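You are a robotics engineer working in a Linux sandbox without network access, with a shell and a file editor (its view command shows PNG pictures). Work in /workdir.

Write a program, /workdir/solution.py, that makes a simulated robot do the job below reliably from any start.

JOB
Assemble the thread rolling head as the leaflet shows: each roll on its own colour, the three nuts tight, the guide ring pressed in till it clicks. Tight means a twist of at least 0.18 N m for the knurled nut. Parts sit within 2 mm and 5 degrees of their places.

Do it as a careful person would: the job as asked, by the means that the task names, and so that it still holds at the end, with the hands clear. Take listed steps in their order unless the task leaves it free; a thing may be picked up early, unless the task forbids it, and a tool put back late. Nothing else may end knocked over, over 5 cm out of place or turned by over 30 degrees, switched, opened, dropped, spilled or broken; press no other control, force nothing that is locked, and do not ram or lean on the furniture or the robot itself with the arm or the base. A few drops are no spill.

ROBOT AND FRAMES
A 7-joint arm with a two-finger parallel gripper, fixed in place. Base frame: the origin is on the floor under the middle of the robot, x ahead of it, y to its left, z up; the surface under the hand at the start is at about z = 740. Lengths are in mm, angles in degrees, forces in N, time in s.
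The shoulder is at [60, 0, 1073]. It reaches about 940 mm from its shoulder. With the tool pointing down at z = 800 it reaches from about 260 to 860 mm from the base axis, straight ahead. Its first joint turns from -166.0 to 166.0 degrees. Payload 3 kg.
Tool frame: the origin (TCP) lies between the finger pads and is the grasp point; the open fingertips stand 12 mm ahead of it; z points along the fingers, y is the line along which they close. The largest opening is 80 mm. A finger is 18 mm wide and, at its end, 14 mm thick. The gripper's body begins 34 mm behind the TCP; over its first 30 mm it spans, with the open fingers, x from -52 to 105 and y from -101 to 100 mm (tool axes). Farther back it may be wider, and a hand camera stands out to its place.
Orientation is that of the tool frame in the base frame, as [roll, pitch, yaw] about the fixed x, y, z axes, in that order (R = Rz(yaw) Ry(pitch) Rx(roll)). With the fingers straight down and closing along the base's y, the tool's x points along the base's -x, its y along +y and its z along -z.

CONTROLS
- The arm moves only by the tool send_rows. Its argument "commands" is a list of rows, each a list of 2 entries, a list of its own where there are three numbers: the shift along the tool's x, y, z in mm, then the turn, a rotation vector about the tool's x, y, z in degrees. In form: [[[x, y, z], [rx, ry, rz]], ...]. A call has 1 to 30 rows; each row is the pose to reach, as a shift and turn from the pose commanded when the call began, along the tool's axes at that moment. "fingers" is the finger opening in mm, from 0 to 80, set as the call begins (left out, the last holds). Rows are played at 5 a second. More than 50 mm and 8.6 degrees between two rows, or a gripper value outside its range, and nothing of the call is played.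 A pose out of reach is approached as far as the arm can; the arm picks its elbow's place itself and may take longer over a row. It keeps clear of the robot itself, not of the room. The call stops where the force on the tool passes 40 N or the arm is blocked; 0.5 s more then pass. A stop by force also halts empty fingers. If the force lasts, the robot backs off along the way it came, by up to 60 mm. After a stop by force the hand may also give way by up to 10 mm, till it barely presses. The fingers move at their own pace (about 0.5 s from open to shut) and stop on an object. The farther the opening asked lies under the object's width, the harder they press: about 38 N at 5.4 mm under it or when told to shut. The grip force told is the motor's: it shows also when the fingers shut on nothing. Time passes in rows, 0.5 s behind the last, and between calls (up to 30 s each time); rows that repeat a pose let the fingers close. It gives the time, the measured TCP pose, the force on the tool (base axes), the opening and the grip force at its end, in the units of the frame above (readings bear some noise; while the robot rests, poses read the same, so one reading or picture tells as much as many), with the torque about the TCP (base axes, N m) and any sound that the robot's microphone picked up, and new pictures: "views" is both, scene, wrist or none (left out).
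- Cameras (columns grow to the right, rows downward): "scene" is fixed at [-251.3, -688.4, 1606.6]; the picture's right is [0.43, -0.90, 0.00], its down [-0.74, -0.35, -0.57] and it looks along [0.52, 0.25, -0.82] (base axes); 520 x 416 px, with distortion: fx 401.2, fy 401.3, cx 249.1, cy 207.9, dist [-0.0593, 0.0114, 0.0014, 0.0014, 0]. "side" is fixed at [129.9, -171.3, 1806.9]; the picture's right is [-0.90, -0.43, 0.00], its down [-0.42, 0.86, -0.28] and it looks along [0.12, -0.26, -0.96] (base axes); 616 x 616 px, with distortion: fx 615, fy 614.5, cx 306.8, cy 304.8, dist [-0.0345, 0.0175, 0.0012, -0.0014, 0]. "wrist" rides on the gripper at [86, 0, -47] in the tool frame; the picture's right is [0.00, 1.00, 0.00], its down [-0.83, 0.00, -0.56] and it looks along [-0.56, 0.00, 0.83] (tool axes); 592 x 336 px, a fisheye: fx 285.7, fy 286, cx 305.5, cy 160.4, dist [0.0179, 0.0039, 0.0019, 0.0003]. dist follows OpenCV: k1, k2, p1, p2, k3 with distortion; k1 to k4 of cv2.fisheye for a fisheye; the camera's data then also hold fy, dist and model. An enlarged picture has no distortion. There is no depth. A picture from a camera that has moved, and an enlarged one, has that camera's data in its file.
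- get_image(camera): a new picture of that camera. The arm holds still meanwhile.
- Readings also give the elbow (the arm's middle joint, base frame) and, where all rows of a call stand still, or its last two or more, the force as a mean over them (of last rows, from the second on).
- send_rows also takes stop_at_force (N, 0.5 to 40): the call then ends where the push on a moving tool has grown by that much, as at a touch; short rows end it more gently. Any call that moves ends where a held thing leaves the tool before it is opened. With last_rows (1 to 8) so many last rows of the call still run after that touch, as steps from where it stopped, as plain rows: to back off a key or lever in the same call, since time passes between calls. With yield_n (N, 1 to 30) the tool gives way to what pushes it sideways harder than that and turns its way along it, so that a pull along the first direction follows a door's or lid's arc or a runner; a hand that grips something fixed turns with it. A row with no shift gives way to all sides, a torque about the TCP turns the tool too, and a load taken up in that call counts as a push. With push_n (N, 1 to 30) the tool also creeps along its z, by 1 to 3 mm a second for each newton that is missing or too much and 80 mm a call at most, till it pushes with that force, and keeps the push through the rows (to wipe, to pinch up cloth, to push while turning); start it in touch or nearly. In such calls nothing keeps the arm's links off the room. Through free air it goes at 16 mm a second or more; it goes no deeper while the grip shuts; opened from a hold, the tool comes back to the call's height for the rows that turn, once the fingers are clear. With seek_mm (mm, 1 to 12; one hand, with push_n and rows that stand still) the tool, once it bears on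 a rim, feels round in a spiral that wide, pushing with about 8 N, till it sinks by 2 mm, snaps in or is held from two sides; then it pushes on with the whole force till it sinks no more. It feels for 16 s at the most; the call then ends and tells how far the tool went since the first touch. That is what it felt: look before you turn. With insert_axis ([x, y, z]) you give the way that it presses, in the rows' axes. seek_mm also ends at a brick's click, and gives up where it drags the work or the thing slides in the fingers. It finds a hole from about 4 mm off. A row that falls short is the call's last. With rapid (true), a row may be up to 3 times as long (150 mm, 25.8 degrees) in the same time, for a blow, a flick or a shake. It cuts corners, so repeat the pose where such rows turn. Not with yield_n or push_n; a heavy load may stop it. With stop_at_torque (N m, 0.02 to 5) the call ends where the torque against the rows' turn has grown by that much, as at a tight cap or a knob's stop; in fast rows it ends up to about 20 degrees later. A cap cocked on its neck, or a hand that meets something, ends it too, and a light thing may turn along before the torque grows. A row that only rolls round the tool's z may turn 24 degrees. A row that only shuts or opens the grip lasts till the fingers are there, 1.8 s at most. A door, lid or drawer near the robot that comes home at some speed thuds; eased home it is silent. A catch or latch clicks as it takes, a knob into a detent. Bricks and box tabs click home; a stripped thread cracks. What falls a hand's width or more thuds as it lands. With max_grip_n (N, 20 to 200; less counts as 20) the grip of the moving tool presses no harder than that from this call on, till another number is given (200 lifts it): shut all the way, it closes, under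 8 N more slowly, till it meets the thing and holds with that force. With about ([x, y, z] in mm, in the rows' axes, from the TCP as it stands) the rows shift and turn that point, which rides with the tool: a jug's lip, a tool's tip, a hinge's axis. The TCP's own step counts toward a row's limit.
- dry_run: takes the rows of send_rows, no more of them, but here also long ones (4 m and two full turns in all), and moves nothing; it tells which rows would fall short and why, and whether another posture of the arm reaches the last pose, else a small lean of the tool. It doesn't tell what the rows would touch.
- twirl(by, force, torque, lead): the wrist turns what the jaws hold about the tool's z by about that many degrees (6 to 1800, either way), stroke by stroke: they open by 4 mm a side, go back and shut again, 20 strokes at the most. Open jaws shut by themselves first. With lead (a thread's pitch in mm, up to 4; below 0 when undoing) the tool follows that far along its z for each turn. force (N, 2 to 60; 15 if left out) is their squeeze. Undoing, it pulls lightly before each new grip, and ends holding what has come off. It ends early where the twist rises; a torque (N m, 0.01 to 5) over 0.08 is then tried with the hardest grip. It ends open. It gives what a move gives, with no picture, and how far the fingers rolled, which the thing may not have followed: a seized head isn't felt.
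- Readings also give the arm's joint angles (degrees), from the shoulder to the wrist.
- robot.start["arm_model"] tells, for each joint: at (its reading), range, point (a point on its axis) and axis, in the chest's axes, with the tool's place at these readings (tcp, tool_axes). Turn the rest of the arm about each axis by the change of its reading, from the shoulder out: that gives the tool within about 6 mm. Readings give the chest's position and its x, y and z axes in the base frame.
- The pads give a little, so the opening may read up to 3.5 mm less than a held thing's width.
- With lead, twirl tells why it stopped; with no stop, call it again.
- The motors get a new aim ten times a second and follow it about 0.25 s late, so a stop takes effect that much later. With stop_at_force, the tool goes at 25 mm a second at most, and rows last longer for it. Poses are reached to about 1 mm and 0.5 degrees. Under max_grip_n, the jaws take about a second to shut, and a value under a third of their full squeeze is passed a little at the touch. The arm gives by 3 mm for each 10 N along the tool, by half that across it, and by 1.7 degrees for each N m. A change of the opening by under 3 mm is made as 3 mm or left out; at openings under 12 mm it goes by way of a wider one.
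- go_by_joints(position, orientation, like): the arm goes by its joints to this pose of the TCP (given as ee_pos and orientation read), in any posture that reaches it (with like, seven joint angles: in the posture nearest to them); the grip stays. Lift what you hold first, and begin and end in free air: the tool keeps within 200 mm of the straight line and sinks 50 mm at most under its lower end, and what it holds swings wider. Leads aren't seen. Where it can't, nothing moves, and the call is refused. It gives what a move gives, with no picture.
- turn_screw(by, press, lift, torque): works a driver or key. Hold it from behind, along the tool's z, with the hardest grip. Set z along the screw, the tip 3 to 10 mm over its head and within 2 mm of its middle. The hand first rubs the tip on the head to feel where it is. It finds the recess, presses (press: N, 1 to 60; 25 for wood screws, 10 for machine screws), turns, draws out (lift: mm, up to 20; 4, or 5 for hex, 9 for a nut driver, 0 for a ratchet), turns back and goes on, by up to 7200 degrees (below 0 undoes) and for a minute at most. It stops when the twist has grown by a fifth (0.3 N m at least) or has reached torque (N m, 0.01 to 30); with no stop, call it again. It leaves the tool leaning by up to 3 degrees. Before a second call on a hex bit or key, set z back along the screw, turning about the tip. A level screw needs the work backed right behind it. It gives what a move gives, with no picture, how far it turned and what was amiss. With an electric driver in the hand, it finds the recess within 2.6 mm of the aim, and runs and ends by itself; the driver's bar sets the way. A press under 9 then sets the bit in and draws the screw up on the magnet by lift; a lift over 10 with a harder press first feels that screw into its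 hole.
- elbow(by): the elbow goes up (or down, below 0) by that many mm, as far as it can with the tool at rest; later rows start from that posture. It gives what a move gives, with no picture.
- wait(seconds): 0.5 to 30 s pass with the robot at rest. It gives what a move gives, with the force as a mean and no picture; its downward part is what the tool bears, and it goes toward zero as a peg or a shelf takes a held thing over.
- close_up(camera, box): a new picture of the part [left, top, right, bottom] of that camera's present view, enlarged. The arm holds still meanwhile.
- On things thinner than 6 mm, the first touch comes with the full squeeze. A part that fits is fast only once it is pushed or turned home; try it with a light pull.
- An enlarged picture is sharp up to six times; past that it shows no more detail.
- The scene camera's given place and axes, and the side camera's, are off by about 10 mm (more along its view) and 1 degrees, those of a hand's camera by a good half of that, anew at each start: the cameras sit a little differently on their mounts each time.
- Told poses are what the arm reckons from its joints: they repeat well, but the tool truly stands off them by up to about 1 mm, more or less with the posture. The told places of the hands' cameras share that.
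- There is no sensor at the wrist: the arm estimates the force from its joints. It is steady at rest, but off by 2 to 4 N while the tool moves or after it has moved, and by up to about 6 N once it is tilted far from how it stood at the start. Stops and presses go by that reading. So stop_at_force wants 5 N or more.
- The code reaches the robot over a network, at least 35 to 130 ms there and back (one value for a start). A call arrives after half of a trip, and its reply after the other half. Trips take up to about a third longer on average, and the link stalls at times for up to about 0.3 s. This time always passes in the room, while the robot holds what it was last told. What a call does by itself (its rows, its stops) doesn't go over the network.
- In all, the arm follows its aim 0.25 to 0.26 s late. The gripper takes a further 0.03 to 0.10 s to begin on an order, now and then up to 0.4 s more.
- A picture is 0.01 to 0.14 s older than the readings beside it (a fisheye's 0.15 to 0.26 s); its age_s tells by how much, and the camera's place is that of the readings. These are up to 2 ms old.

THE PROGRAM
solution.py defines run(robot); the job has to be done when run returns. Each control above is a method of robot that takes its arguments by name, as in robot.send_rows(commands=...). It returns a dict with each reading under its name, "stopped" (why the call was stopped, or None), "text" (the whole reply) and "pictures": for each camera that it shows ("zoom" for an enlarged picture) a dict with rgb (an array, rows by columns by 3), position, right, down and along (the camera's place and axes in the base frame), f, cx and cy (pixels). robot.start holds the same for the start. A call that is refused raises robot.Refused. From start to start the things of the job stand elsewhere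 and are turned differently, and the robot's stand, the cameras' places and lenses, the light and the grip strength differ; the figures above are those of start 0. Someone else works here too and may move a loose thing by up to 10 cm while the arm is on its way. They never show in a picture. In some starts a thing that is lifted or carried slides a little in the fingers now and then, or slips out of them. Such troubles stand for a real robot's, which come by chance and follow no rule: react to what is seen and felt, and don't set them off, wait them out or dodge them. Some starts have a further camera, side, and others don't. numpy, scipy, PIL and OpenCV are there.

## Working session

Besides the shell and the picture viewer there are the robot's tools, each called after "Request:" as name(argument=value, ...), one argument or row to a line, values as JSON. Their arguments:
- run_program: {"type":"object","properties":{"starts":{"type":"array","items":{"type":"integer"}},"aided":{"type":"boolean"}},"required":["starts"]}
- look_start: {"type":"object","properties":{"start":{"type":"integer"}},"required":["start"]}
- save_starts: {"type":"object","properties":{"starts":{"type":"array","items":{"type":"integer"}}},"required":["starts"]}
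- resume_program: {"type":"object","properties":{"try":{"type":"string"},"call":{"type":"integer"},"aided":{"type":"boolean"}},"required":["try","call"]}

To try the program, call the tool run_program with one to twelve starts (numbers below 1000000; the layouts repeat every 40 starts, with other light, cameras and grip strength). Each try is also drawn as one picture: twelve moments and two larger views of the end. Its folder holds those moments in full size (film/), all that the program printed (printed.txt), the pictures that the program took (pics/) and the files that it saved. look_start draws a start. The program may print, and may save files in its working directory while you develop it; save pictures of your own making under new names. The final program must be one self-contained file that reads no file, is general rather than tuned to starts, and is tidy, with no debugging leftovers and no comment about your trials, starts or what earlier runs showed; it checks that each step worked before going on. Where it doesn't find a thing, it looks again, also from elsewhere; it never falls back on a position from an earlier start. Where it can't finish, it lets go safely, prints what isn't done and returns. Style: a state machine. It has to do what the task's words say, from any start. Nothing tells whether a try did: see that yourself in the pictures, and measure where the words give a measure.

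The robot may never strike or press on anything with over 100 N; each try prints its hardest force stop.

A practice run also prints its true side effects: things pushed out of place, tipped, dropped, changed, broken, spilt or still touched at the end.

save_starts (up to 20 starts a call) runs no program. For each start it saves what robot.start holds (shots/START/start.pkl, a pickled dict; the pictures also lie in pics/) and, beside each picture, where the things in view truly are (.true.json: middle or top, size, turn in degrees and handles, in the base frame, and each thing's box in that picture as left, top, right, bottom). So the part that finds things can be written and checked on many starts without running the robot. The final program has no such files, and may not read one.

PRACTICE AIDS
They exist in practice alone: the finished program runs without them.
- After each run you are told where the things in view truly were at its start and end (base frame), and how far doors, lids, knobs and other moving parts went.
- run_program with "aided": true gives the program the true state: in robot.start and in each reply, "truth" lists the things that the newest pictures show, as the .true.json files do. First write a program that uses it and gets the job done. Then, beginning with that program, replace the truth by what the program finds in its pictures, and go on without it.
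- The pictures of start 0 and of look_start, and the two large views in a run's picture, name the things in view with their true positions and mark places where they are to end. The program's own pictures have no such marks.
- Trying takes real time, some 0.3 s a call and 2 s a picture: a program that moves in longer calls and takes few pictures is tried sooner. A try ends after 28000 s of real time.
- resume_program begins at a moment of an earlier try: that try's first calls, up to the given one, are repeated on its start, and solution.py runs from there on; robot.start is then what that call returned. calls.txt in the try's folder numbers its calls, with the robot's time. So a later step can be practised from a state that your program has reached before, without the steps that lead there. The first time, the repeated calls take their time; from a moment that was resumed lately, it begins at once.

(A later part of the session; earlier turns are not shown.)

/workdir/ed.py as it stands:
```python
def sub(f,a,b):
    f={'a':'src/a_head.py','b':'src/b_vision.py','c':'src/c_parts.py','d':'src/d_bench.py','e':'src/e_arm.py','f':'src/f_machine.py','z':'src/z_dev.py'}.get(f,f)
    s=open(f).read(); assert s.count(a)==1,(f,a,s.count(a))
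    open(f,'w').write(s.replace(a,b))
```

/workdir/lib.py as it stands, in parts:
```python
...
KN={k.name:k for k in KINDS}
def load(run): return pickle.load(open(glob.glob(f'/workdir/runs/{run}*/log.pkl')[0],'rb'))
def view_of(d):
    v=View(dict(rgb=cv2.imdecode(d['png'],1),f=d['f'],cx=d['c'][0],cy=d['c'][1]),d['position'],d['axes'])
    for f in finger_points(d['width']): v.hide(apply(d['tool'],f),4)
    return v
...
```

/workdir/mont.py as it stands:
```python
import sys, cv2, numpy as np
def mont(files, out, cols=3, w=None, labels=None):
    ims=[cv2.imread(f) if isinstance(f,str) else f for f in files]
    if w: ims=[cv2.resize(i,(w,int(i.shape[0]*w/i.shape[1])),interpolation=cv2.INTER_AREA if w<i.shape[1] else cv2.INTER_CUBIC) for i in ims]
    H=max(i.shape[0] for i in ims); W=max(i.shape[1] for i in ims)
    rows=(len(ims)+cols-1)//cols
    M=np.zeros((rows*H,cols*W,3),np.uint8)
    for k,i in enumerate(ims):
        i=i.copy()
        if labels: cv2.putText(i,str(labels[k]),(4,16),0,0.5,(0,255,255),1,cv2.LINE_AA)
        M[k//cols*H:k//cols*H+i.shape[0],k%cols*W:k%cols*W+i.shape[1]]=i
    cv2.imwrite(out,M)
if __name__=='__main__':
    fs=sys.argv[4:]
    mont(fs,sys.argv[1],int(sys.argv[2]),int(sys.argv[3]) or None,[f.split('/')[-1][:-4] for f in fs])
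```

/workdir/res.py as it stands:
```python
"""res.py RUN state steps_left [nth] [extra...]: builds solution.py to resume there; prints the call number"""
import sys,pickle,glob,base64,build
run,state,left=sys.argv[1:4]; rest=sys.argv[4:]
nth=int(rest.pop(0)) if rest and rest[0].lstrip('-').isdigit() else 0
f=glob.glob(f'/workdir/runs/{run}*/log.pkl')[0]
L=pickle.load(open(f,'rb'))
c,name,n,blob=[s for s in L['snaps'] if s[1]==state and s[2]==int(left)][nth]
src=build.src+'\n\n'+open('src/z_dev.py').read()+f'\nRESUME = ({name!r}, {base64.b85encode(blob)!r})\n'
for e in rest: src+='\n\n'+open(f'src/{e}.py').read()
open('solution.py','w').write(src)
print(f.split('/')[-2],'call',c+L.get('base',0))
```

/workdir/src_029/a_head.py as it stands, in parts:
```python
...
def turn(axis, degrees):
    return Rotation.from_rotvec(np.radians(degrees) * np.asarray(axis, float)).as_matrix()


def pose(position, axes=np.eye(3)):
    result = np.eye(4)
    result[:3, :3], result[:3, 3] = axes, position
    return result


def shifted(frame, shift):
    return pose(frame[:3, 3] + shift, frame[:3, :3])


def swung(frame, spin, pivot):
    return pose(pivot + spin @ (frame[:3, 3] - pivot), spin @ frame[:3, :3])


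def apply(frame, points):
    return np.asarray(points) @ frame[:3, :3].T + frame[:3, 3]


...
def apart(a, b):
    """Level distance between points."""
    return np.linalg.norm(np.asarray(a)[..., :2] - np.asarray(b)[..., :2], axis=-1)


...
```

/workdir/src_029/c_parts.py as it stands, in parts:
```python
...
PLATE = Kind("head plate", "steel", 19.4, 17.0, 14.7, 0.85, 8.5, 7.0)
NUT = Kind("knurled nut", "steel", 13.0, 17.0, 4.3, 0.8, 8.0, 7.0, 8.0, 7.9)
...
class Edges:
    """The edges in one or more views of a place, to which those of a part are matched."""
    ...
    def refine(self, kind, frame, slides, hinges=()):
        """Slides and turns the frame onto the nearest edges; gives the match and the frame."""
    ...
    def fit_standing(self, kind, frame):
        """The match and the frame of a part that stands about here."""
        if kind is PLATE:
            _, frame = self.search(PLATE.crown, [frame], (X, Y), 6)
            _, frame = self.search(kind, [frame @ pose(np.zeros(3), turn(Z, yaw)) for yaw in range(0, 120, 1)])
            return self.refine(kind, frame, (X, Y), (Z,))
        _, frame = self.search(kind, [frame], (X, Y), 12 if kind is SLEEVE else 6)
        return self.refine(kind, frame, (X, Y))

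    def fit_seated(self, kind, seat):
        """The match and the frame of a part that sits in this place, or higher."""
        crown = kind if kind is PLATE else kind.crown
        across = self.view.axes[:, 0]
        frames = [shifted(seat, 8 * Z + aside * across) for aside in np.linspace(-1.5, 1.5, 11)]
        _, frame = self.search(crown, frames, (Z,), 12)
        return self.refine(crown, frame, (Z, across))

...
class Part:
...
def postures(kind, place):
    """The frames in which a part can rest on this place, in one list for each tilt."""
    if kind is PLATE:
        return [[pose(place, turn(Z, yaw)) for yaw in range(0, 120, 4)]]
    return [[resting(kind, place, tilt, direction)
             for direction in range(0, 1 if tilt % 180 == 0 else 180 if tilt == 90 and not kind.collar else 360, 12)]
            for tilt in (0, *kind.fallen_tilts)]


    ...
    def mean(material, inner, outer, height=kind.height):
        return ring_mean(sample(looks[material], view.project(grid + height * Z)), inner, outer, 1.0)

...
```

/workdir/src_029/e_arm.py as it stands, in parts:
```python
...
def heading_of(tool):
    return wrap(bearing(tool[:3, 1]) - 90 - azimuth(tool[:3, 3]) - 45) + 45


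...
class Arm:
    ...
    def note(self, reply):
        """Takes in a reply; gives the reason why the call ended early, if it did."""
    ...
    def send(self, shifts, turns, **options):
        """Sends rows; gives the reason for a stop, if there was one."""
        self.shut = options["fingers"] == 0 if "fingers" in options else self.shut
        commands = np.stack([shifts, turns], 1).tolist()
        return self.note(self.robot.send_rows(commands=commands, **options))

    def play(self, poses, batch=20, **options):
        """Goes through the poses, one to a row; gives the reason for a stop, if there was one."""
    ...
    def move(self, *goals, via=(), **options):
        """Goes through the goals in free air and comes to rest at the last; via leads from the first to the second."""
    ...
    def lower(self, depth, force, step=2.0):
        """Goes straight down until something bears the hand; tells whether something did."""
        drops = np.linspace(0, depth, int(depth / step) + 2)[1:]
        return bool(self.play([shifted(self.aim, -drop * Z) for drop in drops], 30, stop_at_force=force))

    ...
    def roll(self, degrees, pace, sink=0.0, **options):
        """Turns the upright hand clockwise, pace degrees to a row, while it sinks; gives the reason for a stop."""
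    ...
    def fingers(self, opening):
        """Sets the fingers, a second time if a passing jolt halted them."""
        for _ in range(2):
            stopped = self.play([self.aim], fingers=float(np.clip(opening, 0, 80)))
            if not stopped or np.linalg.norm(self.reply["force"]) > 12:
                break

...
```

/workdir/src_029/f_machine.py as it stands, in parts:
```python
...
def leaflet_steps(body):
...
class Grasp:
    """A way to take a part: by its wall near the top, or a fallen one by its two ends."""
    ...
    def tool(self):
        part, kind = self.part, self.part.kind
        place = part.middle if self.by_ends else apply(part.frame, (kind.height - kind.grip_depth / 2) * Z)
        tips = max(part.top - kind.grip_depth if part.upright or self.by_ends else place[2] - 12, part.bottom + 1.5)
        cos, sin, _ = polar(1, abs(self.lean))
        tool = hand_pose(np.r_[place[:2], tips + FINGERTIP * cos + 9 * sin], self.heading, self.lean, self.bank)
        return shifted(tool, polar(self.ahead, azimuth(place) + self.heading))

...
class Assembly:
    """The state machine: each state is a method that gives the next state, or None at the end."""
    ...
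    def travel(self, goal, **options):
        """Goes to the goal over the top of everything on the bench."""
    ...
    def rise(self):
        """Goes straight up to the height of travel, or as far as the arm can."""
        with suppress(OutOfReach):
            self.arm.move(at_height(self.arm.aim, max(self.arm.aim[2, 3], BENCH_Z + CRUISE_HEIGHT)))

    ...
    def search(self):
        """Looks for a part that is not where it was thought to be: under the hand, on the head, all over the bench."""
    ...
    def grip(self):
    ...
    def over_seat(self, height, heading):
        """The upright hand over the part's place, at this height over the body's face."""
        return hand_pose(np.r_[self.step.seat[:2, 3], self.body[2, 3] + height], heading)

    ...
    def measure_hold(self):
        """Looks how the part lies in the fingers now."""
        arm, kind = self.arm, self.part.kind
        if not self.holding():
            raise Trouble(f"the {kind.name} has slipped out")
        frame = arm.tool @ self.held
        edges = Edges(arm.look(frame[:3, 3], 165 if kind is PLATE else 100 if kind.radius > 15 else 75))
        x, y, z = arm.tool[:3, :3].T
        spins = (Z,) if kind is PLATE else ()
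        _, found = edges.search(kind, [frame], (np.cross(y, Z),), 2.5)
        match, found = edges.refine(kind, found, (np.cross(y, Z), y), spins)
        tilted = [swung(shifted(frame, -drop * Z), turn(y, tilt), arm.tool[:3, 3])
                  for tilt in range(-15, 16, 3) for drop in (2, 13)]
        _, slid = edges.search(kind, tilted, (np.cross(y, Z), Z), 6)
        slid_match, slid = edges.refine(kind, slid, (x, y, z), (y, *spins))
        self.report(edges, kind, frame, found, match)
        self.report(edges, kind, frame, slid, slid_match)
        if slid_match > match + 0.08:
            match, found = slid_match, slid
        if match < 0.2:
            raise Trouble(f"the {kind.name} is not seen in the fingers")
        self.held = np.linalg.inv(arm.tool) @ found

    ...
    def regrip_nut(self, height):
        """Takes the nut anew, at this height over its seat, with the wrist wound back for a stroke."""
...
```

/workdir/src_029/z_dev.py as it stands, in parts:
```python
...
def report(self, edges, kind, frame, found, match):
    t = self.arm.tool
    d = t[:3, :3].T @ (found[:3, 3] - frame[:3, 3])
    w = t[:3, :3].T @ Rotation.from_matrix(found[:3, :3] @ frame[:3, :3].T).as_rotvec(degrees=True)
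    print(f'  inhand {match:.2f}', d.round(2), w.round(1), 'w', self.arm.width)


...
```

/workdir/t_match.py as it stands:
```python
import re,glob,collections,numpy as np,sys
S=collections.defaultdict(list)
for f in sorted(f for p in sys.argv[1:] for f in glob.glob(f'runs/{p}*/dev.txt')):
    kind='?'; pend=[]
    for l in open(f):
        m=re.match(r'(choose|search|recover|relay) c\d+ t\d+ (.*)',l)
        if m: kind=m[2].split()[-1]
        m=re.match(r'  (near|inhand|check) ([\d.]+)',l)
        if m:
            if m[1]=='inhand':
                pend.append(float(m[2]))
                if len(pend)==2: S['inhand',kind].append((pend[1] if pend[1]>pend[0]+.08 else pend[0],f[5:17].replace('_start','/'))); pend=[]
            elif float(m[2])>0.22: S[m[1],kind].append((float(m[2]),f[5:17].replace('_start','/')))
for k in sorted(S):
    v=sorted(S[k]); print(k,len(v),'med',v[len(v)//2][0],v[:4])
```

View /workdir/v/a.png

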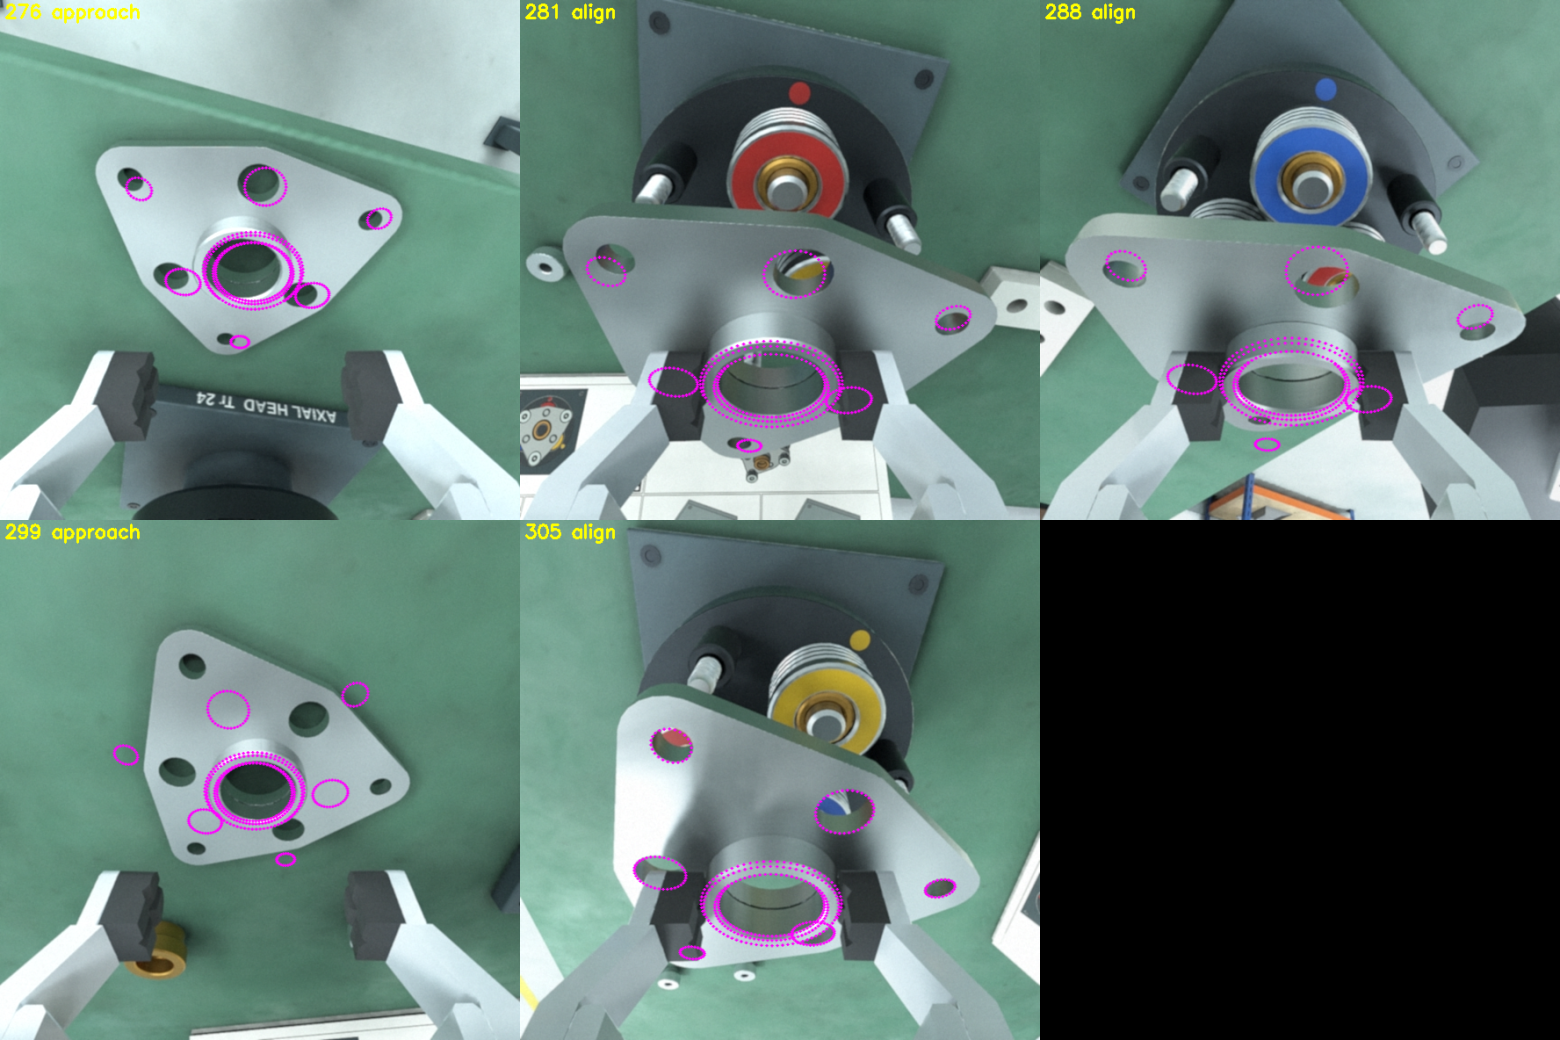

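```bash
cd /workdir && python3 - <<'E'
from ed import sub
s=open('src/f_machine.py').read()
a=s.index('''        x, y, z = arm.tool[:3, :3].T
        spins = (Z,)'''); b=s.index('''        if match < 0.2:''')
s=s[:a]+'''        match, found = edges.fit_held(kind, frame, arm.tool)
        self.report(edges, kind, frame, found, match)
'''+s[b:]
open('src/f_machine.py','w').write(s)
sub('c','''            _, frame = self.search(kind, [frame @ pose(np.zeros(3), turn(Z, yaw)) for yaw in range(0, 120, 1)])
''','''            _, frame = self.search(kind, spun(frame, range(120)))
''')
sub('c','''    def fit_seated(self, kind, seat):''','''    def fit_held(self, kind, frame, tool):
        """The match and the frame of a part that was gripped as in this frame, and may have slid or turned since."""
        x, y, z = tool[:3, :3].T
        ahead = np.cross(y, Z)
        yaws, spins = (range(-25, 26), (Z,)) if kind is PLATE else ([0], ())
        _, frame = self.search(kind, spun(frame, yaws), (ahead,), 2.5)
        match, level = self.refine(kind, frame, (ahead, y), spins)
        tilted = [swung(shifted(frame, -drop * Z), turn(y, tilt), tool[:3, 3])
                  for tilt in range(-15, 16, 3) for drop in (2, 13)]
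        _, slid = self.search(kind, tilted, (ahead, Z), 6)
        _, slid = self.search(kind, spun(slid, yaws), (ahead, Z), 1)
        slid_match, slid = self.refine(kind, slid, (x, y, z), (y, *spins))
        return (slid_match, slid) if slid_match > match + 0.08 else (match, level)

    def fit_seated(self, kind, seat):''')
sub('a','''def apply(frame, points):''','''def spun(frame, angles):
    """The frame, turned about its own z axis by each of the angles."""
    return [frame @ pose(np.zeros(3), turn(Z, angle)) for angle in angles]


def apply(frame, points):''')
sub('c','''            return [[pose(place, turn(Z, yaw)) for yaw in range(0, 120, 4)]]''' .replace('            ','        '),'''        return [spun(pose(place), range(0, 120, 4))]''')
E
sed -i 's/                pend.append(float(m\[2\]))/                S["inhand",kind].append((float(m[2]),f[5:17].replace("_start","\/")))/' t_match.py
cat > t_held.py <<'E'
from lib import *
from multiprocessing import Pool
def job(f):
    L=pickle.load(open(f,'rb')); out=[]
    for d in [d for d in L['views'] if d['state']=='align']:
        v=view_of(d); fr=d['tool']@d['held']; k=KN[d['kind']]; t0=time.time()
        m,g=Edges(v).fit_held(k,fr,d['tool']); t=d['tool']
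        dd=t[:3,:3].T@(g[:3,3]-fr[:3,3]); w=t[:3,:3].T@Rotation.from_matrix(g[:3,:3]@fr[:3,:3].T).as_rotvec(degrees=True)
        out.append((f[5:17],d['call'],k.name.split()[-1],round(float(m),2),dd.round(1),w.round(1),round(time.time()-t0,1)))
    return out
if __name__=='__main__':
    R=sum(Pool(4).map(job,sorted(f for p in sys.argv[1:] for f in glob.glob(f'runs/{p}*/log.pkl'))),[])
    print(len(R),'max time',max(r[-1] for r in R))
    for r in R:
        if r[3]<0.45 or abs(r[4]).max()>1.5 or abs(r[5]).max()>1: print(*r)
E
nproc; OMP_NUM_THREADS=1 timeout 570 python3 t_held.py 029 023
```

```text
2
376 max time 4.8
023_start84/ 42 spindle 0.38 [ 0.2  0.  -0. ] [0. 0. 0.] 2.0
023_start90/ 156 bush 0.68 [-2.  0. -0.] [0. 0. 0.] 4.6
023_start93/ 71 spindle 0.31 [ 0.1  0.1 -0. ] [0. 0. 0.] 1.4
023_start95/ 41 spindle 0.39 [ 0.1 -0.2 -0. ] [0. 0. 0.] 1.3
029_start139 236 sleeve 0.71 [ 0.  -0.2  2.4] [-0.   0.1  0. ] 2.0
029_start160 52 spindle 0.44 [-0.1 -0.2  0. ] [0. 0. 0.] 2.2
029_start160 116 bush 0.62 [-0.5  0.3  2.8] [-0.  -0.1  0. ] 4.1
029_start160 257 sleeve 0.51 [ 1.7 -0.2 10.3] [ 0.   0.6 -0. ] 3.7
029_start160 459 nut 0.48 [-0.3  0.3  1.7] [0.  0.7 0. ] 4.7
029_start161 53 spindle 0.34 [ 0.1 -0.  -0. ] [0. 0. 0.] 1.6
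029_start161 175 roll 0.73 [0.1 0.  2.8] [ 0.  0. -0.] 1.4
029_start161 281 plate 0.58 [ 1.3 -0.1 -0. ] [-0.  -0.   4.1] 1.5
029_start161 288 plate 0.58 [ 1.  -0.1  0.2] [0.3 9.3 4. ] 0.6
029_start162 78 bush 0.75 [ 0.  -0.1  2.2] [-0.  -0.2  0. ] 3.2
029_start165 315 nut 0.57 [ 1.1  0.2 -1.7] [ 0.   0.7 -0. ] 3.1
029_start167 154 sleeve 0.34 [-0.2 -0.  -0. ] [0. 0. 0.] 1.5
029_start167 182 sleeve 0.37 [-1.  0.  0.] [0. 0. 0.] 1.5
029_start167 279 nut 0.43 [-0.3  0.   0. ] [0. 0. 0.] 1.9
029_start167 358 nut 0.47 [1.5 0.1 4.7] [-0.  1.  0.] 2.3
```

```bash
cd /workdir && python3 - <<'E'
import glob,re
for f in sorted(glob.glob('runs/029*/dev.txt')):
    out=[];cur=[]
    for l in open(f):
        m=re.match(r'  stroke (-?\d+) (-?[\d.]+) \[.*?, .*?, (.*?)\]',l)
        if m: cur.append((int(m[1]),float(m[2]),float(m[3])))
        elif l.startswith('  check') and cur:
            out.append(f'n{len(cur)} {cur[-2][0]:3d} thr{cur[-1][1]:5.2f} Mz {cur[-3][2]:.2f}/{cur[-1][2]:.2f}'); cur=[]
    print(f[5:17],' | '.join(out))
E
```

```text
029_start139 n17  17 thr-0.73 Mz 0.59/0.35 | n13   1 thr-0.10 Mz 0.26/0.44 | n15  11 thr-0.95 Mz 0.33/0.30
029_start160 n13   7 thr-0.13 Mz 0.42/0.01 | n13   1 thr-0.08 Mz 0.35/0.27 | n13   7 thr-0.07 Mz 0.19/0.09
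029_start161 n13   0 thr-0.14 Mz 0.03/0.29 | n15   2 thr-0.51 Mz 0.26/0.09 | n13  10 thr-0.13 Mz 0.00/0.25
029_start162 n13   8 thr-0.17 Mz 0.23/0.07 | n13  37 thr-0.24 Mz 0.31/0.20 | n13   9 thr-0.15 Mz 0.19/0.26
029_start163 n13  14 thr-0.15 Mz 0.23/0.46 | n15   8 thr-0.23 Mz 0.15/0.19 | n13   9 thr-0.11 Mz 0.06/0.38
029_start165 n13  16 thr-0.17 Mz 0.04/0.19 | n13   2 thr-0.10 Mz 0.12/0.02 | n13   1 thr-0.05 Mz 0.42/0.12
029_start167 n13  21 thr-0.15 Mz 0.18/0.30 | n15  13 thr-0.50 Mz 0.47/0.23 | n13  14 thr-0.08 Mz 0.54/0.37
029_start168 n13  15 thr-0.15 Mz 0.24/0.12 | n13   3 thr-0.11 Mz 0.47/0.30 | n13  25 thr-0.16 Mz 0.47/0.26
029_start169 n13   0 thr-0.07 Mz 0.29/0.42 | n13   6 thr-0.08 Mz 0.43/0.31 | n13   0 thr-0.11 Mz 0.18/0.44
029_start179 n13  22 thr-0.17 Mz 0.30/0.45 | n13   8 thr-0.16 Mz 0.36/0.08 | n13   1 thr-0.06 Mz 0.12/0.27
```

```bash
cd /workdir && python3 - <<'E'
import glob,pickle,numpy as np
R=[]
for f in sorted(glob.glob('runs/02[359]*/log.pkl')):
    L=pickle.load(open(f,'rb'))
    g=[r['finger_force'] for s,n,kw,r in L['calls'] if s=='tighten' and kw.get('fingers')==0]
    if g: R.append((round(float(np.median(g)),1),f[5:17],len(L['calls'])))
print(sorted(R))
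E
sed -n 1,3p runs/029_start167/calls.txt | cut -c1-250; cat src/x3.py
```

```text
[(28.0, '023_start95/', 435), (28.0, '029_start162', 464), (28.1, '029_start179', 554), (29.0, '023_start84/', 432), (29.0, '023_start93/', 660), (29.0, '029_start168', 523), (29.9, '029_start163', 502), (30.0, '023_start92/', 508), (30.9, '025_start126', 746), (32.0, '023_start86/', 471), (33.0, '029_start139', 511), (34.0, '023_start88/', 613), (34.0, '025_start132', 898), (34.0, '025_start137', 1000), (34.1, '023_start98/', 440), (35.0, '029_start161', 566), (35.9, '025_start124', 854), (35.9, '029_start169', 585), (36.0, '029_start167', 444), (38.0, '029_start165', 558), (38.1, '023_start94/', 454), (39.1, '023_start97/', 455), (40.0, '023_start90/', 529), (42.0, '025_start121', 925), (44.0, '023_start96/', 480), (44.0, '025_start130', 822), (44.1, '023_start91/', 444), (44.1, '029_start160', 618)]
1 2.8 s send_rows
2 2.9 s close_up
3 4.7 s send_rows
def experiment(self):
    arm = self.arm
    def yaw():
        r = self.robot.get_image(camera='wrist')
        return [t['yaw'] for t in r['truth'] if 'nut' in t['name'] and apart(t['centre'], self.step.seat[:3, 3]) < 5]
    def sweep(n, step, every):
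        out = []
        for k in range(n):
            arm.roll(step, 8)
            m = self.robot.wait(seconds=0.5)['moment'][2]
            out.append(f'{m:.2f}' + (str(yaw()) if k % every == every - 1 else ''))
        sys.__stdout__.write(' '.join(out) + '\n'); print(' '.join(out))
    self.part = Part(NUT, self.step.seat)
    self.regrip_nut(0); print('base', self.robot.wait(seconds=0.5)['moment'], yaw())
    sweep(16, 1.0, 2)
    self.regrip_nut(0); print('base', self.robot.wait(seconds=0.5)['moment'], yaw())
    sweep(12, -3.0, 2)
    sweep(24, 2.0, 2)
    raise SystemExit
Assembly.withdraw = experiment
```

```bash
cd /workdir && cat > src/x_twist.py <<'E'
def experiment(self):
    arm = self.arm
    steps = leaflet_steps(self.body)[-4:-1]
    for step in steps:
        self.steps = [step]
        def yaw():
            r = self.robot.get_image(camera='wrist')
            return [t['yaw'] for t in r['truth'] if 'nut' in t['name'] and apart(t['centre'], step.seat[:3, 3]) < 5]
        def sweep():
            out = []
            for k in range(14):
                arm.roll(4, 3)
                out.append(self.robot.wait(seconds=0.5)['moment'][2])
            return np.array(out)
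        self.travel(self.over_seat(100, 100), fingers=34)
        grasp = Grasp(Part(NUT, step.seat), heading_of(arm.aim))
        arm.move(shifted(grasp.tool, 15 * Z), fingers=34)
        arm.lower(15, 10, 4)
        self.regrip_nut(0); before = yaw()
        held = sweep(); after = yaw()
        self.regrip_nut(0); arm.fingers(34)
        free = sweep()
        sys.__stdout__.write(f'yaw {before} -> {after}; twist {np.round(held - free, 2).tolist()} mean of last 9: {(held - free)[5:].mean():.3f}\n')
        self.rise()
    raise SystemExit
Assembly.choose = experiment
E
python3 res.py 029_start162 choose 1 0 x_twist
```

```text
029_start162 call 441
```

Request:
resume_program(
  try="029_start162",
  call=441,
  aided=true,
)

```text
start 162: the program ran to its end; ended at 1027 s after 215 calls; force stops 0; side effects: none; picture: runs/030_start162/film.png
truly, at the start (base frame, mm): roll spindle middle [306.0, 178.0, 763.0], turned 92.0 degrees; bronze bush middle [568.0, 156.0, 753.0], turned -17.0 degrees; red thread roll middle [469.0, 453.0, 753.0], turned 73.0 degrees; spacer sleeve middle [335.0, 249.0, 753.0], turned 162.0 degrees; roll spindle middle [323.0, 379.0, 763.0], turned 163.0 degrees; bronze bush middle [255.0, 433.0, 753.0], turned -30.0 degrees; yellow thread roll middle [192.0, 411.0, 753.0], turned -23.0 degrees; spacer sleeve middle [808.0, 236.0, 753.0], turned -97.0 degrees; roll spindle middle [201.0, 557.0, 763.0], turned -126.0 degrees; bronze bush middle [224.0, 635.0, 753.0], turned -21.0 degrees; blue thread roll middle [287.0, 324.0, 753.0], turned 125.0 degrees; spacer sleeve middle [716.0, 103.0, 753.0], turned -41.0 degrees; head plate middle [748.0, -34.0, 748.0], turned -27.0 degrees; knurled nut middle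 [725.0, 297.0, 748.0], turned -12.0 degrees; knurled nut middle [587.0, -28.0, 748.0], turned 69.0 degrees; knurled nut middle [615.0, 94.0, 748.0], turned 39.0 degrees
truly, at the end (base frame, mm): roll spindle middle [520.0, 282.0, 819.0], turned 68.0 degrees; bronze bush middle [464.0, 267.0, 823.0], turned -3.0 degrees; red thread roll middle [464.0, 267.0, 823.0], turned 118.0 degrees; spacer sleeve middle [501.0, 240.0, 823.0], turned -144.0 degrees; roll spindle middle [464.0, 267.0, 819.0], turned 151.0 degrees; bronze bush middle [519.0, 282.0, 823.0], turned -66.0 degrees; yellow thread roll middle [479.0, 322.0, 823.0], turned -38.0 degrees; spacer sleeve middle [438.0, 304.0, 823.0], turned -148.0 degrees; roll spindle middle [479.0, 322.0, 819.0], turned -167.0 degrees; bronze bush middle [479.0, 322.0, 823.0], turned -71.0 degrees; blue thread roll middle [519.0, 281.0, 823.0], turned -126.0 degrees; spacer sleeve middle [525.0, 327.0, 823.0], turned -27.0 degrees; head plate middle [494.0, 296.0, 845.0], turned -45.0 degrees; knurled nut middle [525.0, 327.0, 852.0], turned 58.0 degrees; knurled nut middle [438.0, 303.0, 852.0], turned 57.0 degrees; knurled nut middle [501.0, 240.0, 852.0], turned 36.0 degrees
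yaw [37.0] -> [36.0]; twist [0.07, 0.04, -0.11, 0.13, 0.16, 0.03, 0.23, 0.19, 0.04, 0.01, -0.12, 0.03, 0.12, 0.04] mean of last 9: 0.063
yaw [60.0] -> [58.0]; twist [0.54, 0.19, 0.07, 0.03, 0.02, 0.31, 0.15, -0.02, 0.03, 0.38, 0.19, 0.24, 0.26, 0.23] mean of last 9: 0.197
yaw [60.0] -> [57.0]; twist [-0.07, 0.02, 0.14, 0.13, 0.08, 0.33, 0.13, -0.02, -0.07, 0.31, 0.48, 0.14, 0.0, 0.09] mean of last 9: 0.154
END steps left 1
```

```bash
cd /workdir && python3 - <<'E'
import glob,pickle,numpy as np
R=[]
for f in sorted(glob.glob('runs/02[359]*/log.pkl')):
    L=pickle.load(open(f,'rb')); free=[];firm=[];grip=[];shut=[];back=[]
    for s,n,kw,r in L['calls']:
        if s!='tighten' or n!='send_rows': continue
        c=kw['commands']; ang=c[-1][1][2]
        if kw.get('fingers')==0: grip.append(r['finger_force']); shut.append(r['moment'][2])
        elif abs(ang-235)<1 and not r['stopped']: free.append(r['moment'][2])
        elif abs(ang-60)<.1 and 'stop_at_torque' not in kw: firm.append(r['moment'][2])
        elif abs(ang-8)<.1: back.append(r['moment'][2])
    if grip: R.append((np.median(grip),np.mean(free),np.std(free),np.mean(firm),np.std(firm),len(firm),np.mean(shut),np.mean(back),f[5:17]))
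for r in sorted(R): print('grip %.0f free %.2f±%.2f firm %.2f±%.2f (%d) shut %.2f open %.2f'%r[:-1],r[-1], 'diff %.2f'%(r[3]-r[1]))
A=np.array([r[:-1] for r in R]); print(np.polyfit(A[:,0],A[:,3]-A[:,1],1), (A[:,3]-A[:,1]).sum()/A[:,0].sum())
E
```

```text
grip 28 free -0.04±0.07 firm 0.21±0.07 (6) shut -0.05 open -0.04 029_start162 diff 0.25
grip 28 free -0.03±0.05 firm 0.12±0.07 (6) shut -0.03 open -0.03 023_start95/ diff 0.15
grip 28 free 0.09±0.08 firm 0.26±0.13 (6) shut 0.08 open 0.09 029_start179 diff 0.18
grip 29 free 0.01±0.09 firm 0.27±0.19 (6) shut 0.05 open 0.06 023_start93/ diff 0.26
grip 29 free 0.02±0.05 firm 0.13±0.09 (6) shut -0.02 open -0.00 023_start84/ diff 0.10
grip 29 free 0.11±0.07 firm 0.31±0.13 (6) shut 0.13 open 0.12 029_start168 diff 0.20
grip 30 free 0.07±0.06 firm 0.22±0.14 (7) shut 0.06 open 0.06 029_start163 diff 0.16
grip 30 free -0.04±0.07 firm 0.12±0.03 (6) shut -0.06 open -0.05 023_start92/ diff 0.16
grip 31 free 0.02±0.08 firm 0.18±0.06 (6) shut 0.04 open 0.03 025_start126 diff 0.16
grip 32 free 0.02±0.06 firm 0.22±0.09 (7) shut 0.01 open 0.02 023_start86/ diff 0.20
grip 33 free 0.14±0.11 firm 0.31±0.13 (9) shut 0.11 open 0.10 029_start139 diff 0.17
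grip 34 free -0.16±0.07 firm 0.03±0.19 (7) shut -0.17 open -0.17 023_start88/ diff 0.18
grip 34 free -0.00±0.07 firm 0.26±0.12 (6) shut 0.01 open 0.02 025_start137 diff 0.27
grip 34 free -0.10±0.09 firm 0.07±0.05 (7) shut -0.13 open -0.12 025_start132 diff 0.17
grip 34 free 0.07±0.09 firm 0.24±0.10 (6) shut 0.06 open 0.07 023_start98/ diff 0.18
grip 35 free -0.02±0.10 firm 0.18±0.12 (7) shut 0.02 open 0.01 029_start161 diff 0.19
grip 36 free -0.01±0.08 firm 0.14±0.10 (7) shut -0.02 open -0.02 025_start124 diff 0.15
grip 36 free 0.05±0.07 firm 0.34±0.09 (6) shut 0.03 open 0.04 029_start169 diff 0.30
grip 36 free 0.10±0.07 firm 0.33±0.12 (7) shut 0.09 open 0.10 029_start167 diff 0.23
grip 38 free -0.09±0.08 firm 0.15±0.13 (6) shut -0.10 open -0.09 029_start165 diff 0.25
grip 38 free 0.17±0.08 firm 0.28±0.13 (6) shut 0.20 open 0.20 023_start94/ diff 0.11
grip 39 free -0.13±0.05 firm 0.10±0.07 (6) shut -0.15 open -0.14 023_start97/ diff 0.23
grip 40 free 0.06±0.09 firm 0.31±0.13 (8) shut 0.04 open 0.03 023_start90/ diff 0.25
grip 42 free 0.03±0.07 firm 0.24±0.09 (6) shut 0.03 open 0.03 025_start121 diff 0.21
grip 44 free -0.05±0.09 firm 0.23±0.16 (6) shut -0.06 open -0.05 025_start130 diff 0.28
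grip 44 free 0.05±0.07 firm 0.22±0.16 (6) shut 0.02 open 0.04 023_start96/ diff 0.17
grip 44 free -0.14±0.08 firm 0.16±0.17 (8) shut -0.09 open -0.10 023_start91/ diff 0.30
grip 44 free 0.05±0.06 firm 0.22±0.14 (6) shut 0.02 open 0.03 029_start160 diff 0.17
[0.00323898 0.08833422] 0.0057648747800402205
```

```bash
cd /workdir && cat > src/x_twist.py <<'E'
def say(*a):
    sys.__stdout__.write(' '.join(map(str, a)) + '\n')
def experiment(self):
    arm = self.arm
    step = leaflet_steps(self.body)[-3]
    self.steps = [step]
    def yaw():
        r = self.robot.get_image(camera='wrist')
        return [t['yaw'] for t in r['truth'] if 'nut' in t['name'] and apart(t['centre'], step.seat[:3, 3]) < 5]
    def twirl(**k):
        r = self.robot.twirl(**k); arm.note(r); arm.shut = False
        say('twirl', k, yaw(), r['text'].split('\n')[0][:200], '|', r.get('stopped'), '|', r['text'].split('\n')[-1][:200])
    self.travel(self.over_seat(100, 100), fingers=34)
    grasp = Grasp(Part(NUT, step.seat), heading_of(arm.aim))
    arm.move(shifted(grasp.tool, 15 * Z), fingers=34)
    arm.lower(15, 10, 4)
    say('tight', yaw())
    for k in range(2):
        self.regrip_nut(0); arm.fingers(34); arm.roll(120, 20); arm.fingers(0)
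        arm.roll(-50, 3); say('undone', yaw())
    for force in (2, 4, 8, 14, 20, 28):
        self.regrip_nut(0); arm.fingers(34); arm.roll(60, 20)
        twirl(by=120 if force == 2 else 40, force=force)
    for torque in (0.18, 0.22, 0.3, 0.5):
        self.regrip_nut(0); arm.fingers(34); arm.roll(60, 20)
        twirl(by=60, force=28, torque=torque)
    for k in range(3):
        self.regrip_nut(0); arm.roll(60, 3); say('firm', yaw())
    for k in range(2):
        self.regrip_nut(0); base = self.robot.wait(seconds=1)['force'][2]; out = []
        for j in range(8):
            arm.play([shifted(arm.aim, 0.75 * Z), shifted(arm.aim, 1.5 * Z)])
            out.append((round(arm.reply['force'][2] - base), round(arm.tool[2, 3] - grasp.tool[2, 3], 1), round(arm.aim[2, 3] - arm.tool[2, 3], 1)))
        say('pull', [tuple(map(float, o)) for o in out])
        arm.fingers(34)
    self.rise()
    raise SystemExit
Assembly.choose = experiment
E
python3 res.py 029_start162 choose 1 0 x_twist
```

```text
029_start162 call 441
```

Request:
resume_program(
  try="029_start162",
  call=441,
  aided=true,
)

```text
start 162: the program ran to its end; ended at 1130 s after 151 calls; force stops 0; side effects: none; picture: runs/031_start162/film.png
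truly, at the start (base frame, mm): roll spindle middle [306.0, 178.0, 763.0], turned 92.0 degrees; bronze bush middle [568.0, 156.0, 753.0], turned -17.0 degrees; red thread roll middle [469.0, 453.0, 753.0], turned 73.0 degrees; spacer sleeve middle [335.0, 249.0, 753.0], turned 162.0 degrees; roll spindle middle [323.0, 379.0, 763.0], turned 163.0 degrees; bronze bush middle [255.0, 433.0, 753.0], turned -30.0 degrees; yellow thread roll middle [192.0, 411.0, 753.0], turned -23.0 degrees; spacer sleeve middle [808.0, 236.0, 753.0], turned -97.0 degrees; roll spindle middle [201.0, 557.0, 763.0], turned -126.0 degrees; bronze bush middle [224.0, 635.0, 753.0], turned -21.0 degrees; blue thread roll middle [287.0, 324.0, 753.0], turned 125.0 degrees; spacer sleeve middle [716.0, 103.0, 753.0], turned -41.0 degrees; head plate middle [748.0, -34.0, 748.0], turned -27.0 degrees; knurled nut middle [725.0, 297.0, 748.0], turned -12.0 degrees; knurled nut middle [587.0, -28.0, 748.0], turned 69.0 degrees; knurled nut middle [615.0, 94.0, 748.0], turned 39.0 degrees
truly, at the end (base frame, mm): roll spindle middle [520.0, 282.0, 819.0], turned 68.0 degrees; red thread roll middle [464.0, 267.0, 823.0], turned 118.0 degrees; spacer sleeve middle [501.0, 240.0, 823.0], turned -144.0 degrees; roll spindle middle [464.0, 267.0, 819.0], turned 151.0 degrees; yellow thread roll middle [479.0, 322.0, 823.0], turned -38.0 degrees; spacer sleeve middle [438.0, 304.0, 823.0], turned -148.0 degrees; roll spindle middle [479.0, 322.0, 819.0], turned -167.0 degrees; blue thread roll middle [519.0, 281.0, 823.0], turned -126.0 degrees; spacer sleeve middle [525.0, 327.0, 823.0], turned -27.0 degrees; head plate middle [494.0, 296.0, 845.0], turned -45.0 degrees; knurled nut middle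 [525.0, 327.0, 852.0], turned 59.0 degrees; knurled nut middle [438.0, 303.0, 852.0], turned 60.0 degrees; knurled nut middle [501.0, 240.0, 852.0], turned 38.0 degrees; flanged guide ring middle [648.0, 184.0, 750.0], turned -27.0 degrees; leaflet middle [606.0, 529.0, 873.0], turned -46.0 degrees; spindle holder middle [361.0, 516.0, 749.0], turned -45.0 degrees
tight [60.0]
undone [110.0]
undone [160.0]
twirl {'by': 120, 'force': 2} [68.0] time_s: 869.6 | None | strokes: 4
twirl {'by': 40, 'force': 4} [67.0] time_s: 897.0 | None | strokes: 3
twirl {'by': 40, 'force': 8} [66.0] time_s: 924.1 | None | strokes: 3
twirl {'by': 40, 'force': 14} [62.0] time_s: 956.5 | None | strokes: 3
twirl {'by': 40, 'force': 20} [62.0] time_s: 983.1 | None | strokes: 2
twirl {'by': 40, 'force': 28} [63.0] time_s: 1000.4 | it turns too hard, or the strokes slip, at about 0.47 N m | stopped: it turns too hard, or the strokes slip, at about 0.47 N m
twirl {'by': 60, 'force': 28, 'torque': 0.18} [63.0] time_s: 1018.6 | the twist at the wrist rose to the torque asked for | stopped: the twist at the wrist rose to the torque asked for
twirl {'by': 60, 'force': 28, 'torque': 0.22} [62.0] time_s: 1036.5 | the twist at the wrist rose to the torque asked for | stopped: the twist at the wrist rose to the torque asked for
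twirl {'by': 60, 'force': 28, 'torque': 0.3} [61.0] time_s: 1055.2 | the twist at the wrist rose to the torque asked for | stopped: the twist at the wrist rose to the torque asked for
twirl {'by': 60, 'force': 28, 'torque': 0.5} [61.0] time_s: 1069.5 | None | strokes: 1
firm [60.0]
firm [59.0]
firm [59.0]
pull [(-3.0, 0.6, 0.9), (-9.0, 0.6, 2.4), (-12.0, 0.6, 3.9), (-15.0, 1.0, 5.0), (-19.0, 2.4, 5.1), (-18.0, 3.4, 5.6), (-18.0, 5.0, 5.5), (0.0, 13.1, 0.0)]
pull [(-3.0, 0.4, 1.1), (-8.0, 0.4, 2.6), (-12.0, 0.4, 4.1), (-18.0, 0.5, 5.5), (-19.0, 1.6, 5.9), (-19.0, 2.7, 6.3), (-19.0, 4.4, 6.1), (0.0, 12.7, 0.0)]
END steps left 1
```

```bash
cd /workdir && cat > src/x_twist.py <<'E'
def say(*a):
    sys.__stdout__.write(' '.join(map(str, a)) + '\n')
def experiment(self):
    arm = self.arm
    for step in leaflet_steps(self.body)[-3:-1]:
        self.steps = [step]
        def yaw():
            r = self.robot.get_image(camera='wrist')
            return [int(t['yaw']) for t in r['truth'] if 'nut' in t['name'] and apart(t['centre'], step.seat[:3, 3]) < 5][0]
        def undo(a=25):
            self.regrip_nut(0); arm.roll(-a, 3) if 0 else None
        def loosen():
            arm.fingers(34); arm.fingers(0); arm.roll(-22, 3)
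        def pulses(n, a, hold):
            goal = arm.aim @ pose(np.zeros(3), turn(Z, n * a))
            turns = np.repeat(np.arange(1, n + 1) * a, hold)[:, None] * Z
            if not arm.send(0 * turns, turns): arm.aim = goal
        self.travel(self.over_seat(100, 100), fingers=34)
        grasp = Grasp(Part(NUT, step.seat), heading_of(arm.aim))
        arm.move(shifted(grasp.tool, 15 * Z), fingers=34)
        arm.lower(15, 10, 4)
        say('tight', yaw())
        loosen(); loosen(); self.regrip_nut(0); arm.fingers(34); arm.roll(60, 20)
        arm.note(self.robot.twirl(by=70, force=2)); say('seat', yaw())
        ways = {'60/3': lambda: arm.roll(80, 3), '120/8': lambda: arm.roll(140, 8), '200/23': lambda: arm.roll(220, 23),
                'pulse8x3': lambda: pulses(10, 8, 3), 'pulse15x2': lambda: pulses(15, 15, 2), '60/2': lambda: (arm.roll(40, 1.5), arm.roll(40, 1.5))}
        for name, way in ways.items():
            out = []
            for k in range(3):
                loosen(); self.regrip_nut(0); way(); out.append(yaw())
            say(name, out)
        arm.fingers(34)
        self.rise()
    raise SystemExit
Assembly.choose = experiment
E
python3 res.py 029_start162 choose 1 0 x_twist
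```

```text
029_start162 call 441
```

Request:
resume_program(
  try="029_start162",
  call=441,
  aided=true,
)

```text
start 162: the program ran to its end; ended at 1457 s after 373 calls; force stops 2, the hardest at 40 N; side effects: none; picture: runs/032_start162/film.png
truly, at the start (base frame, mm): roll spindle middle [306.0, 178.0, 763.0], turned 92.0 degrees; bronze bush middle [568.0, 156.0, 753.0], turned -17.0 degrees; red thread roll middle [469.0, 453.0, 753.0], turned 73.0 degrees; spacer sleeve middle [335.0, 249.0, 753.0], turned 162.0 degrees; roll spindle middle [323.0, 379.0, 763.0], turned 163.0 degrees; bronze bush middle [255.0, 433.0, 753.0], turned -30.0 degrees; yellow thread roll middle [192.0, 411.0, 753.0], turned -23.0 degrees; spacer sleeve middle [808.0, 236.0, 753.0], turned -97.0 degrees; roll spindle middle [201.0, 557.0, 763.0], turned -126.0 degrees; bronze bush middle [224.0, 635.0, 753.0], turned -21.0 degrees; blue thread roll middle [287.0, 324.0, 753.0], turned 125.0 degrees; spacer sleeve middle [716.0, 103.0, 753.0], turned -41.0 degrees; head plate middle [748.0, -34.0, 748.0], turned -27.0 degrees; knurled nut middle [725.0, 297.0, 748.0], turned -12.0 degrees; knurled nut middle [587.0, -28.0, 748.0], turned 69.0 degrees; knurled nut middle [615.0, 94.0, 748.0], turned 39.0 degrees
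truly, at the end (base frame, mm): roll spindle middle [520.0, 282.0, 819.0], turned 68.0 degrees; red thread roll middle [464.0, 267.0, 823.0], turned 118.0 degrees; spacer sleeve middle [501.0, 240.0, 823.0], turned -144.0 degrees; roll spindle middle [464.0, 267.0, 819.0], turned 151.0 degrees; yellow thread roll middle [479.0, 322.0, 823.0], turned -38.0 degrees; spacer sleeve middle [438.0, 304.0, 823.0], turned -148.0 degrees; roll spindle middle [479.0, 322.0, 819.0], turned -167.0 degrees; blue thread roll middle [519.0, 281.0, 823.0], turned -126.0 degrees; head plate middle [494.0, 296.0, 845.0], turned -46.0 degrees; knurled nut middle [525.0, 327.0, 852.0], turned 51.0 degrees; knurled nut middle [438.0, 303.0, 852.0], turned 52.0 degrees; knurled nut middle [501.0, 240.0, 852.0], turned 38.0 degrees; flanged guide ring middle [648.0, 184.0, 750.0], turned -27.0 degrees; spindle holder middle [361.0, 516.0, 749.0], turned -45.0 degrees; leaflet middle [606.0, 529.0, 873.0], turned -46.0 degrees
tight 60
seat 69
60/3 [61, 61, 61]
120/8 [61, 61, 60]
200/23 [55, 54, 53]
pulse8x3 [53, 53, 53]
pulse15x2 [52, 52, 52]
60/2 [51, 51, 51]
tight 60
seat 66
60/3 [60, 60, 60]
120/8 [60, 60, 60]
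200/23 [56, 54, 54]
pulse8x3 [54, 54, 54]
pulse15x2 [54, 53, 53]
60/2 [53, 52, 52]
END steps left 1
```

```bash
cd /workdir && python3 - <<'E'
from lib import *
L=load('032_start162')
for i,(s,n,kw,r) in enumerate(L['calls']):
    if n=='send_rows':
        c=kw['commands']; a=c[-1][1][2]
        if r['stopped'] or a>130 and abs(a-140)>1 and 'fingers' not in kw:
            print(i,len(c),round(a),{k:v for k,v in kw.items() if k!='commands'},r['force'],r['moment'],r['grip_width'],(r['stopped'] or '')[:70])
E
```

```text
79 10 220 {} [0.5, -1.2, -2.8] [0.27, -0.05, 0.08] 24.8 
88 10 220 {} [0.9, -1.7, -1.9] [0.32, 0.02, -0.15] 24.8 
97 10 220 {} [-0.3, -0.9, -3.2] [0.1, -0.06, -0.03] 24.8 
133 30 225 {} [0.3, 0.6, -1.4] [0.36, -0.24, 0.18] 24.4 
142 30 225 {} [0.1, -1.0, -3.0] [0.11, -0.15, 0.23] 24.4 
151 30 225 {} [-0.6, 0.0, -2.6] [0.02, -0.07, 0.4] 24.4 
190 1 0 {'fingers': 0.0} [0.0, -0.1, -3.5] [0.13, -0.09, 0.09] 24.8 stopped in row 1: the force on the tool passed its limit at 40 N (the 
265 10 220 {} [-0.5, -4.6, -1.4] [-0.08, 0.25, 0.04] 24.8 
274 10 220 {} [-1.0, -3.3, -1.8] [0.0, -0.08, -0.06] 24.8 
283 10 220 {} [-2.3, -0.8, -2.4] [0.1, -0.2, 0.14] 24.8 stopped in row 7: the force on the tool passed its limit at 40 N (the 
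319 30 225 {} [1.1, 0.1, -2.3] [0.34, 0.21, -0.06] 24.4 
328 30 225 {} [1.4, -1.8, -2.9] [0.2, 0.22, 0.0] 24.4 
337 30 225 {} [0.1, 1.8, -3.1] [-0.09, 0.14, 0.04] 24.4 
```

```bash
cd /workdir && python3 - <<'E'
s=open('src/x_twist.py').read()
a=s.index("        say('tight', yaw())"); b=s.index("        arm.fingers(34)\n        self.rise()")
s=s[:a]+'''        start = yaw(); say('tight', start)
        ways = {'120/8': lambda: arm.roll(120, 8), '120/12': lambda: arm.roll(120, 12.1), '150/16': lambda: arm.roll(150, 16),
                'pulse8x3': lambda: pulses(10, 8, 3), 'pulse5x2': lambda: pulses(15, 5, 2), 'pulse15x2': lambda: pulses(10, 15, 2)}
        for name, way in ways.items():
            out = []
            for k in range(2):
                for j in range(6):
                    arm.fingers(34); arm.roll(heading_of(arm.aim) - 20, 23); arm.fingers(0); arm.roll(-24, 3 if j == 0 else 12 if j == 1 else 23)
                    if yaw() > start + 10: break
                self.regrip_nut(0); arm.roll(70, 3); a = start - yaw()
                self.regrip_nut(0); way(); out.append((a, start - yaw(), 'STOP' if arm.reply['stopped'] else ''))
            say(name, out)
'''+s[b:]
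s=s.replace('[-3:-1]','[-4:-1]')
open('src/x_twist.py','w').write(s)
E
python3 res.py 029_start162 choose 1 0 x_twist
```

```text
029_start162 call 441
```

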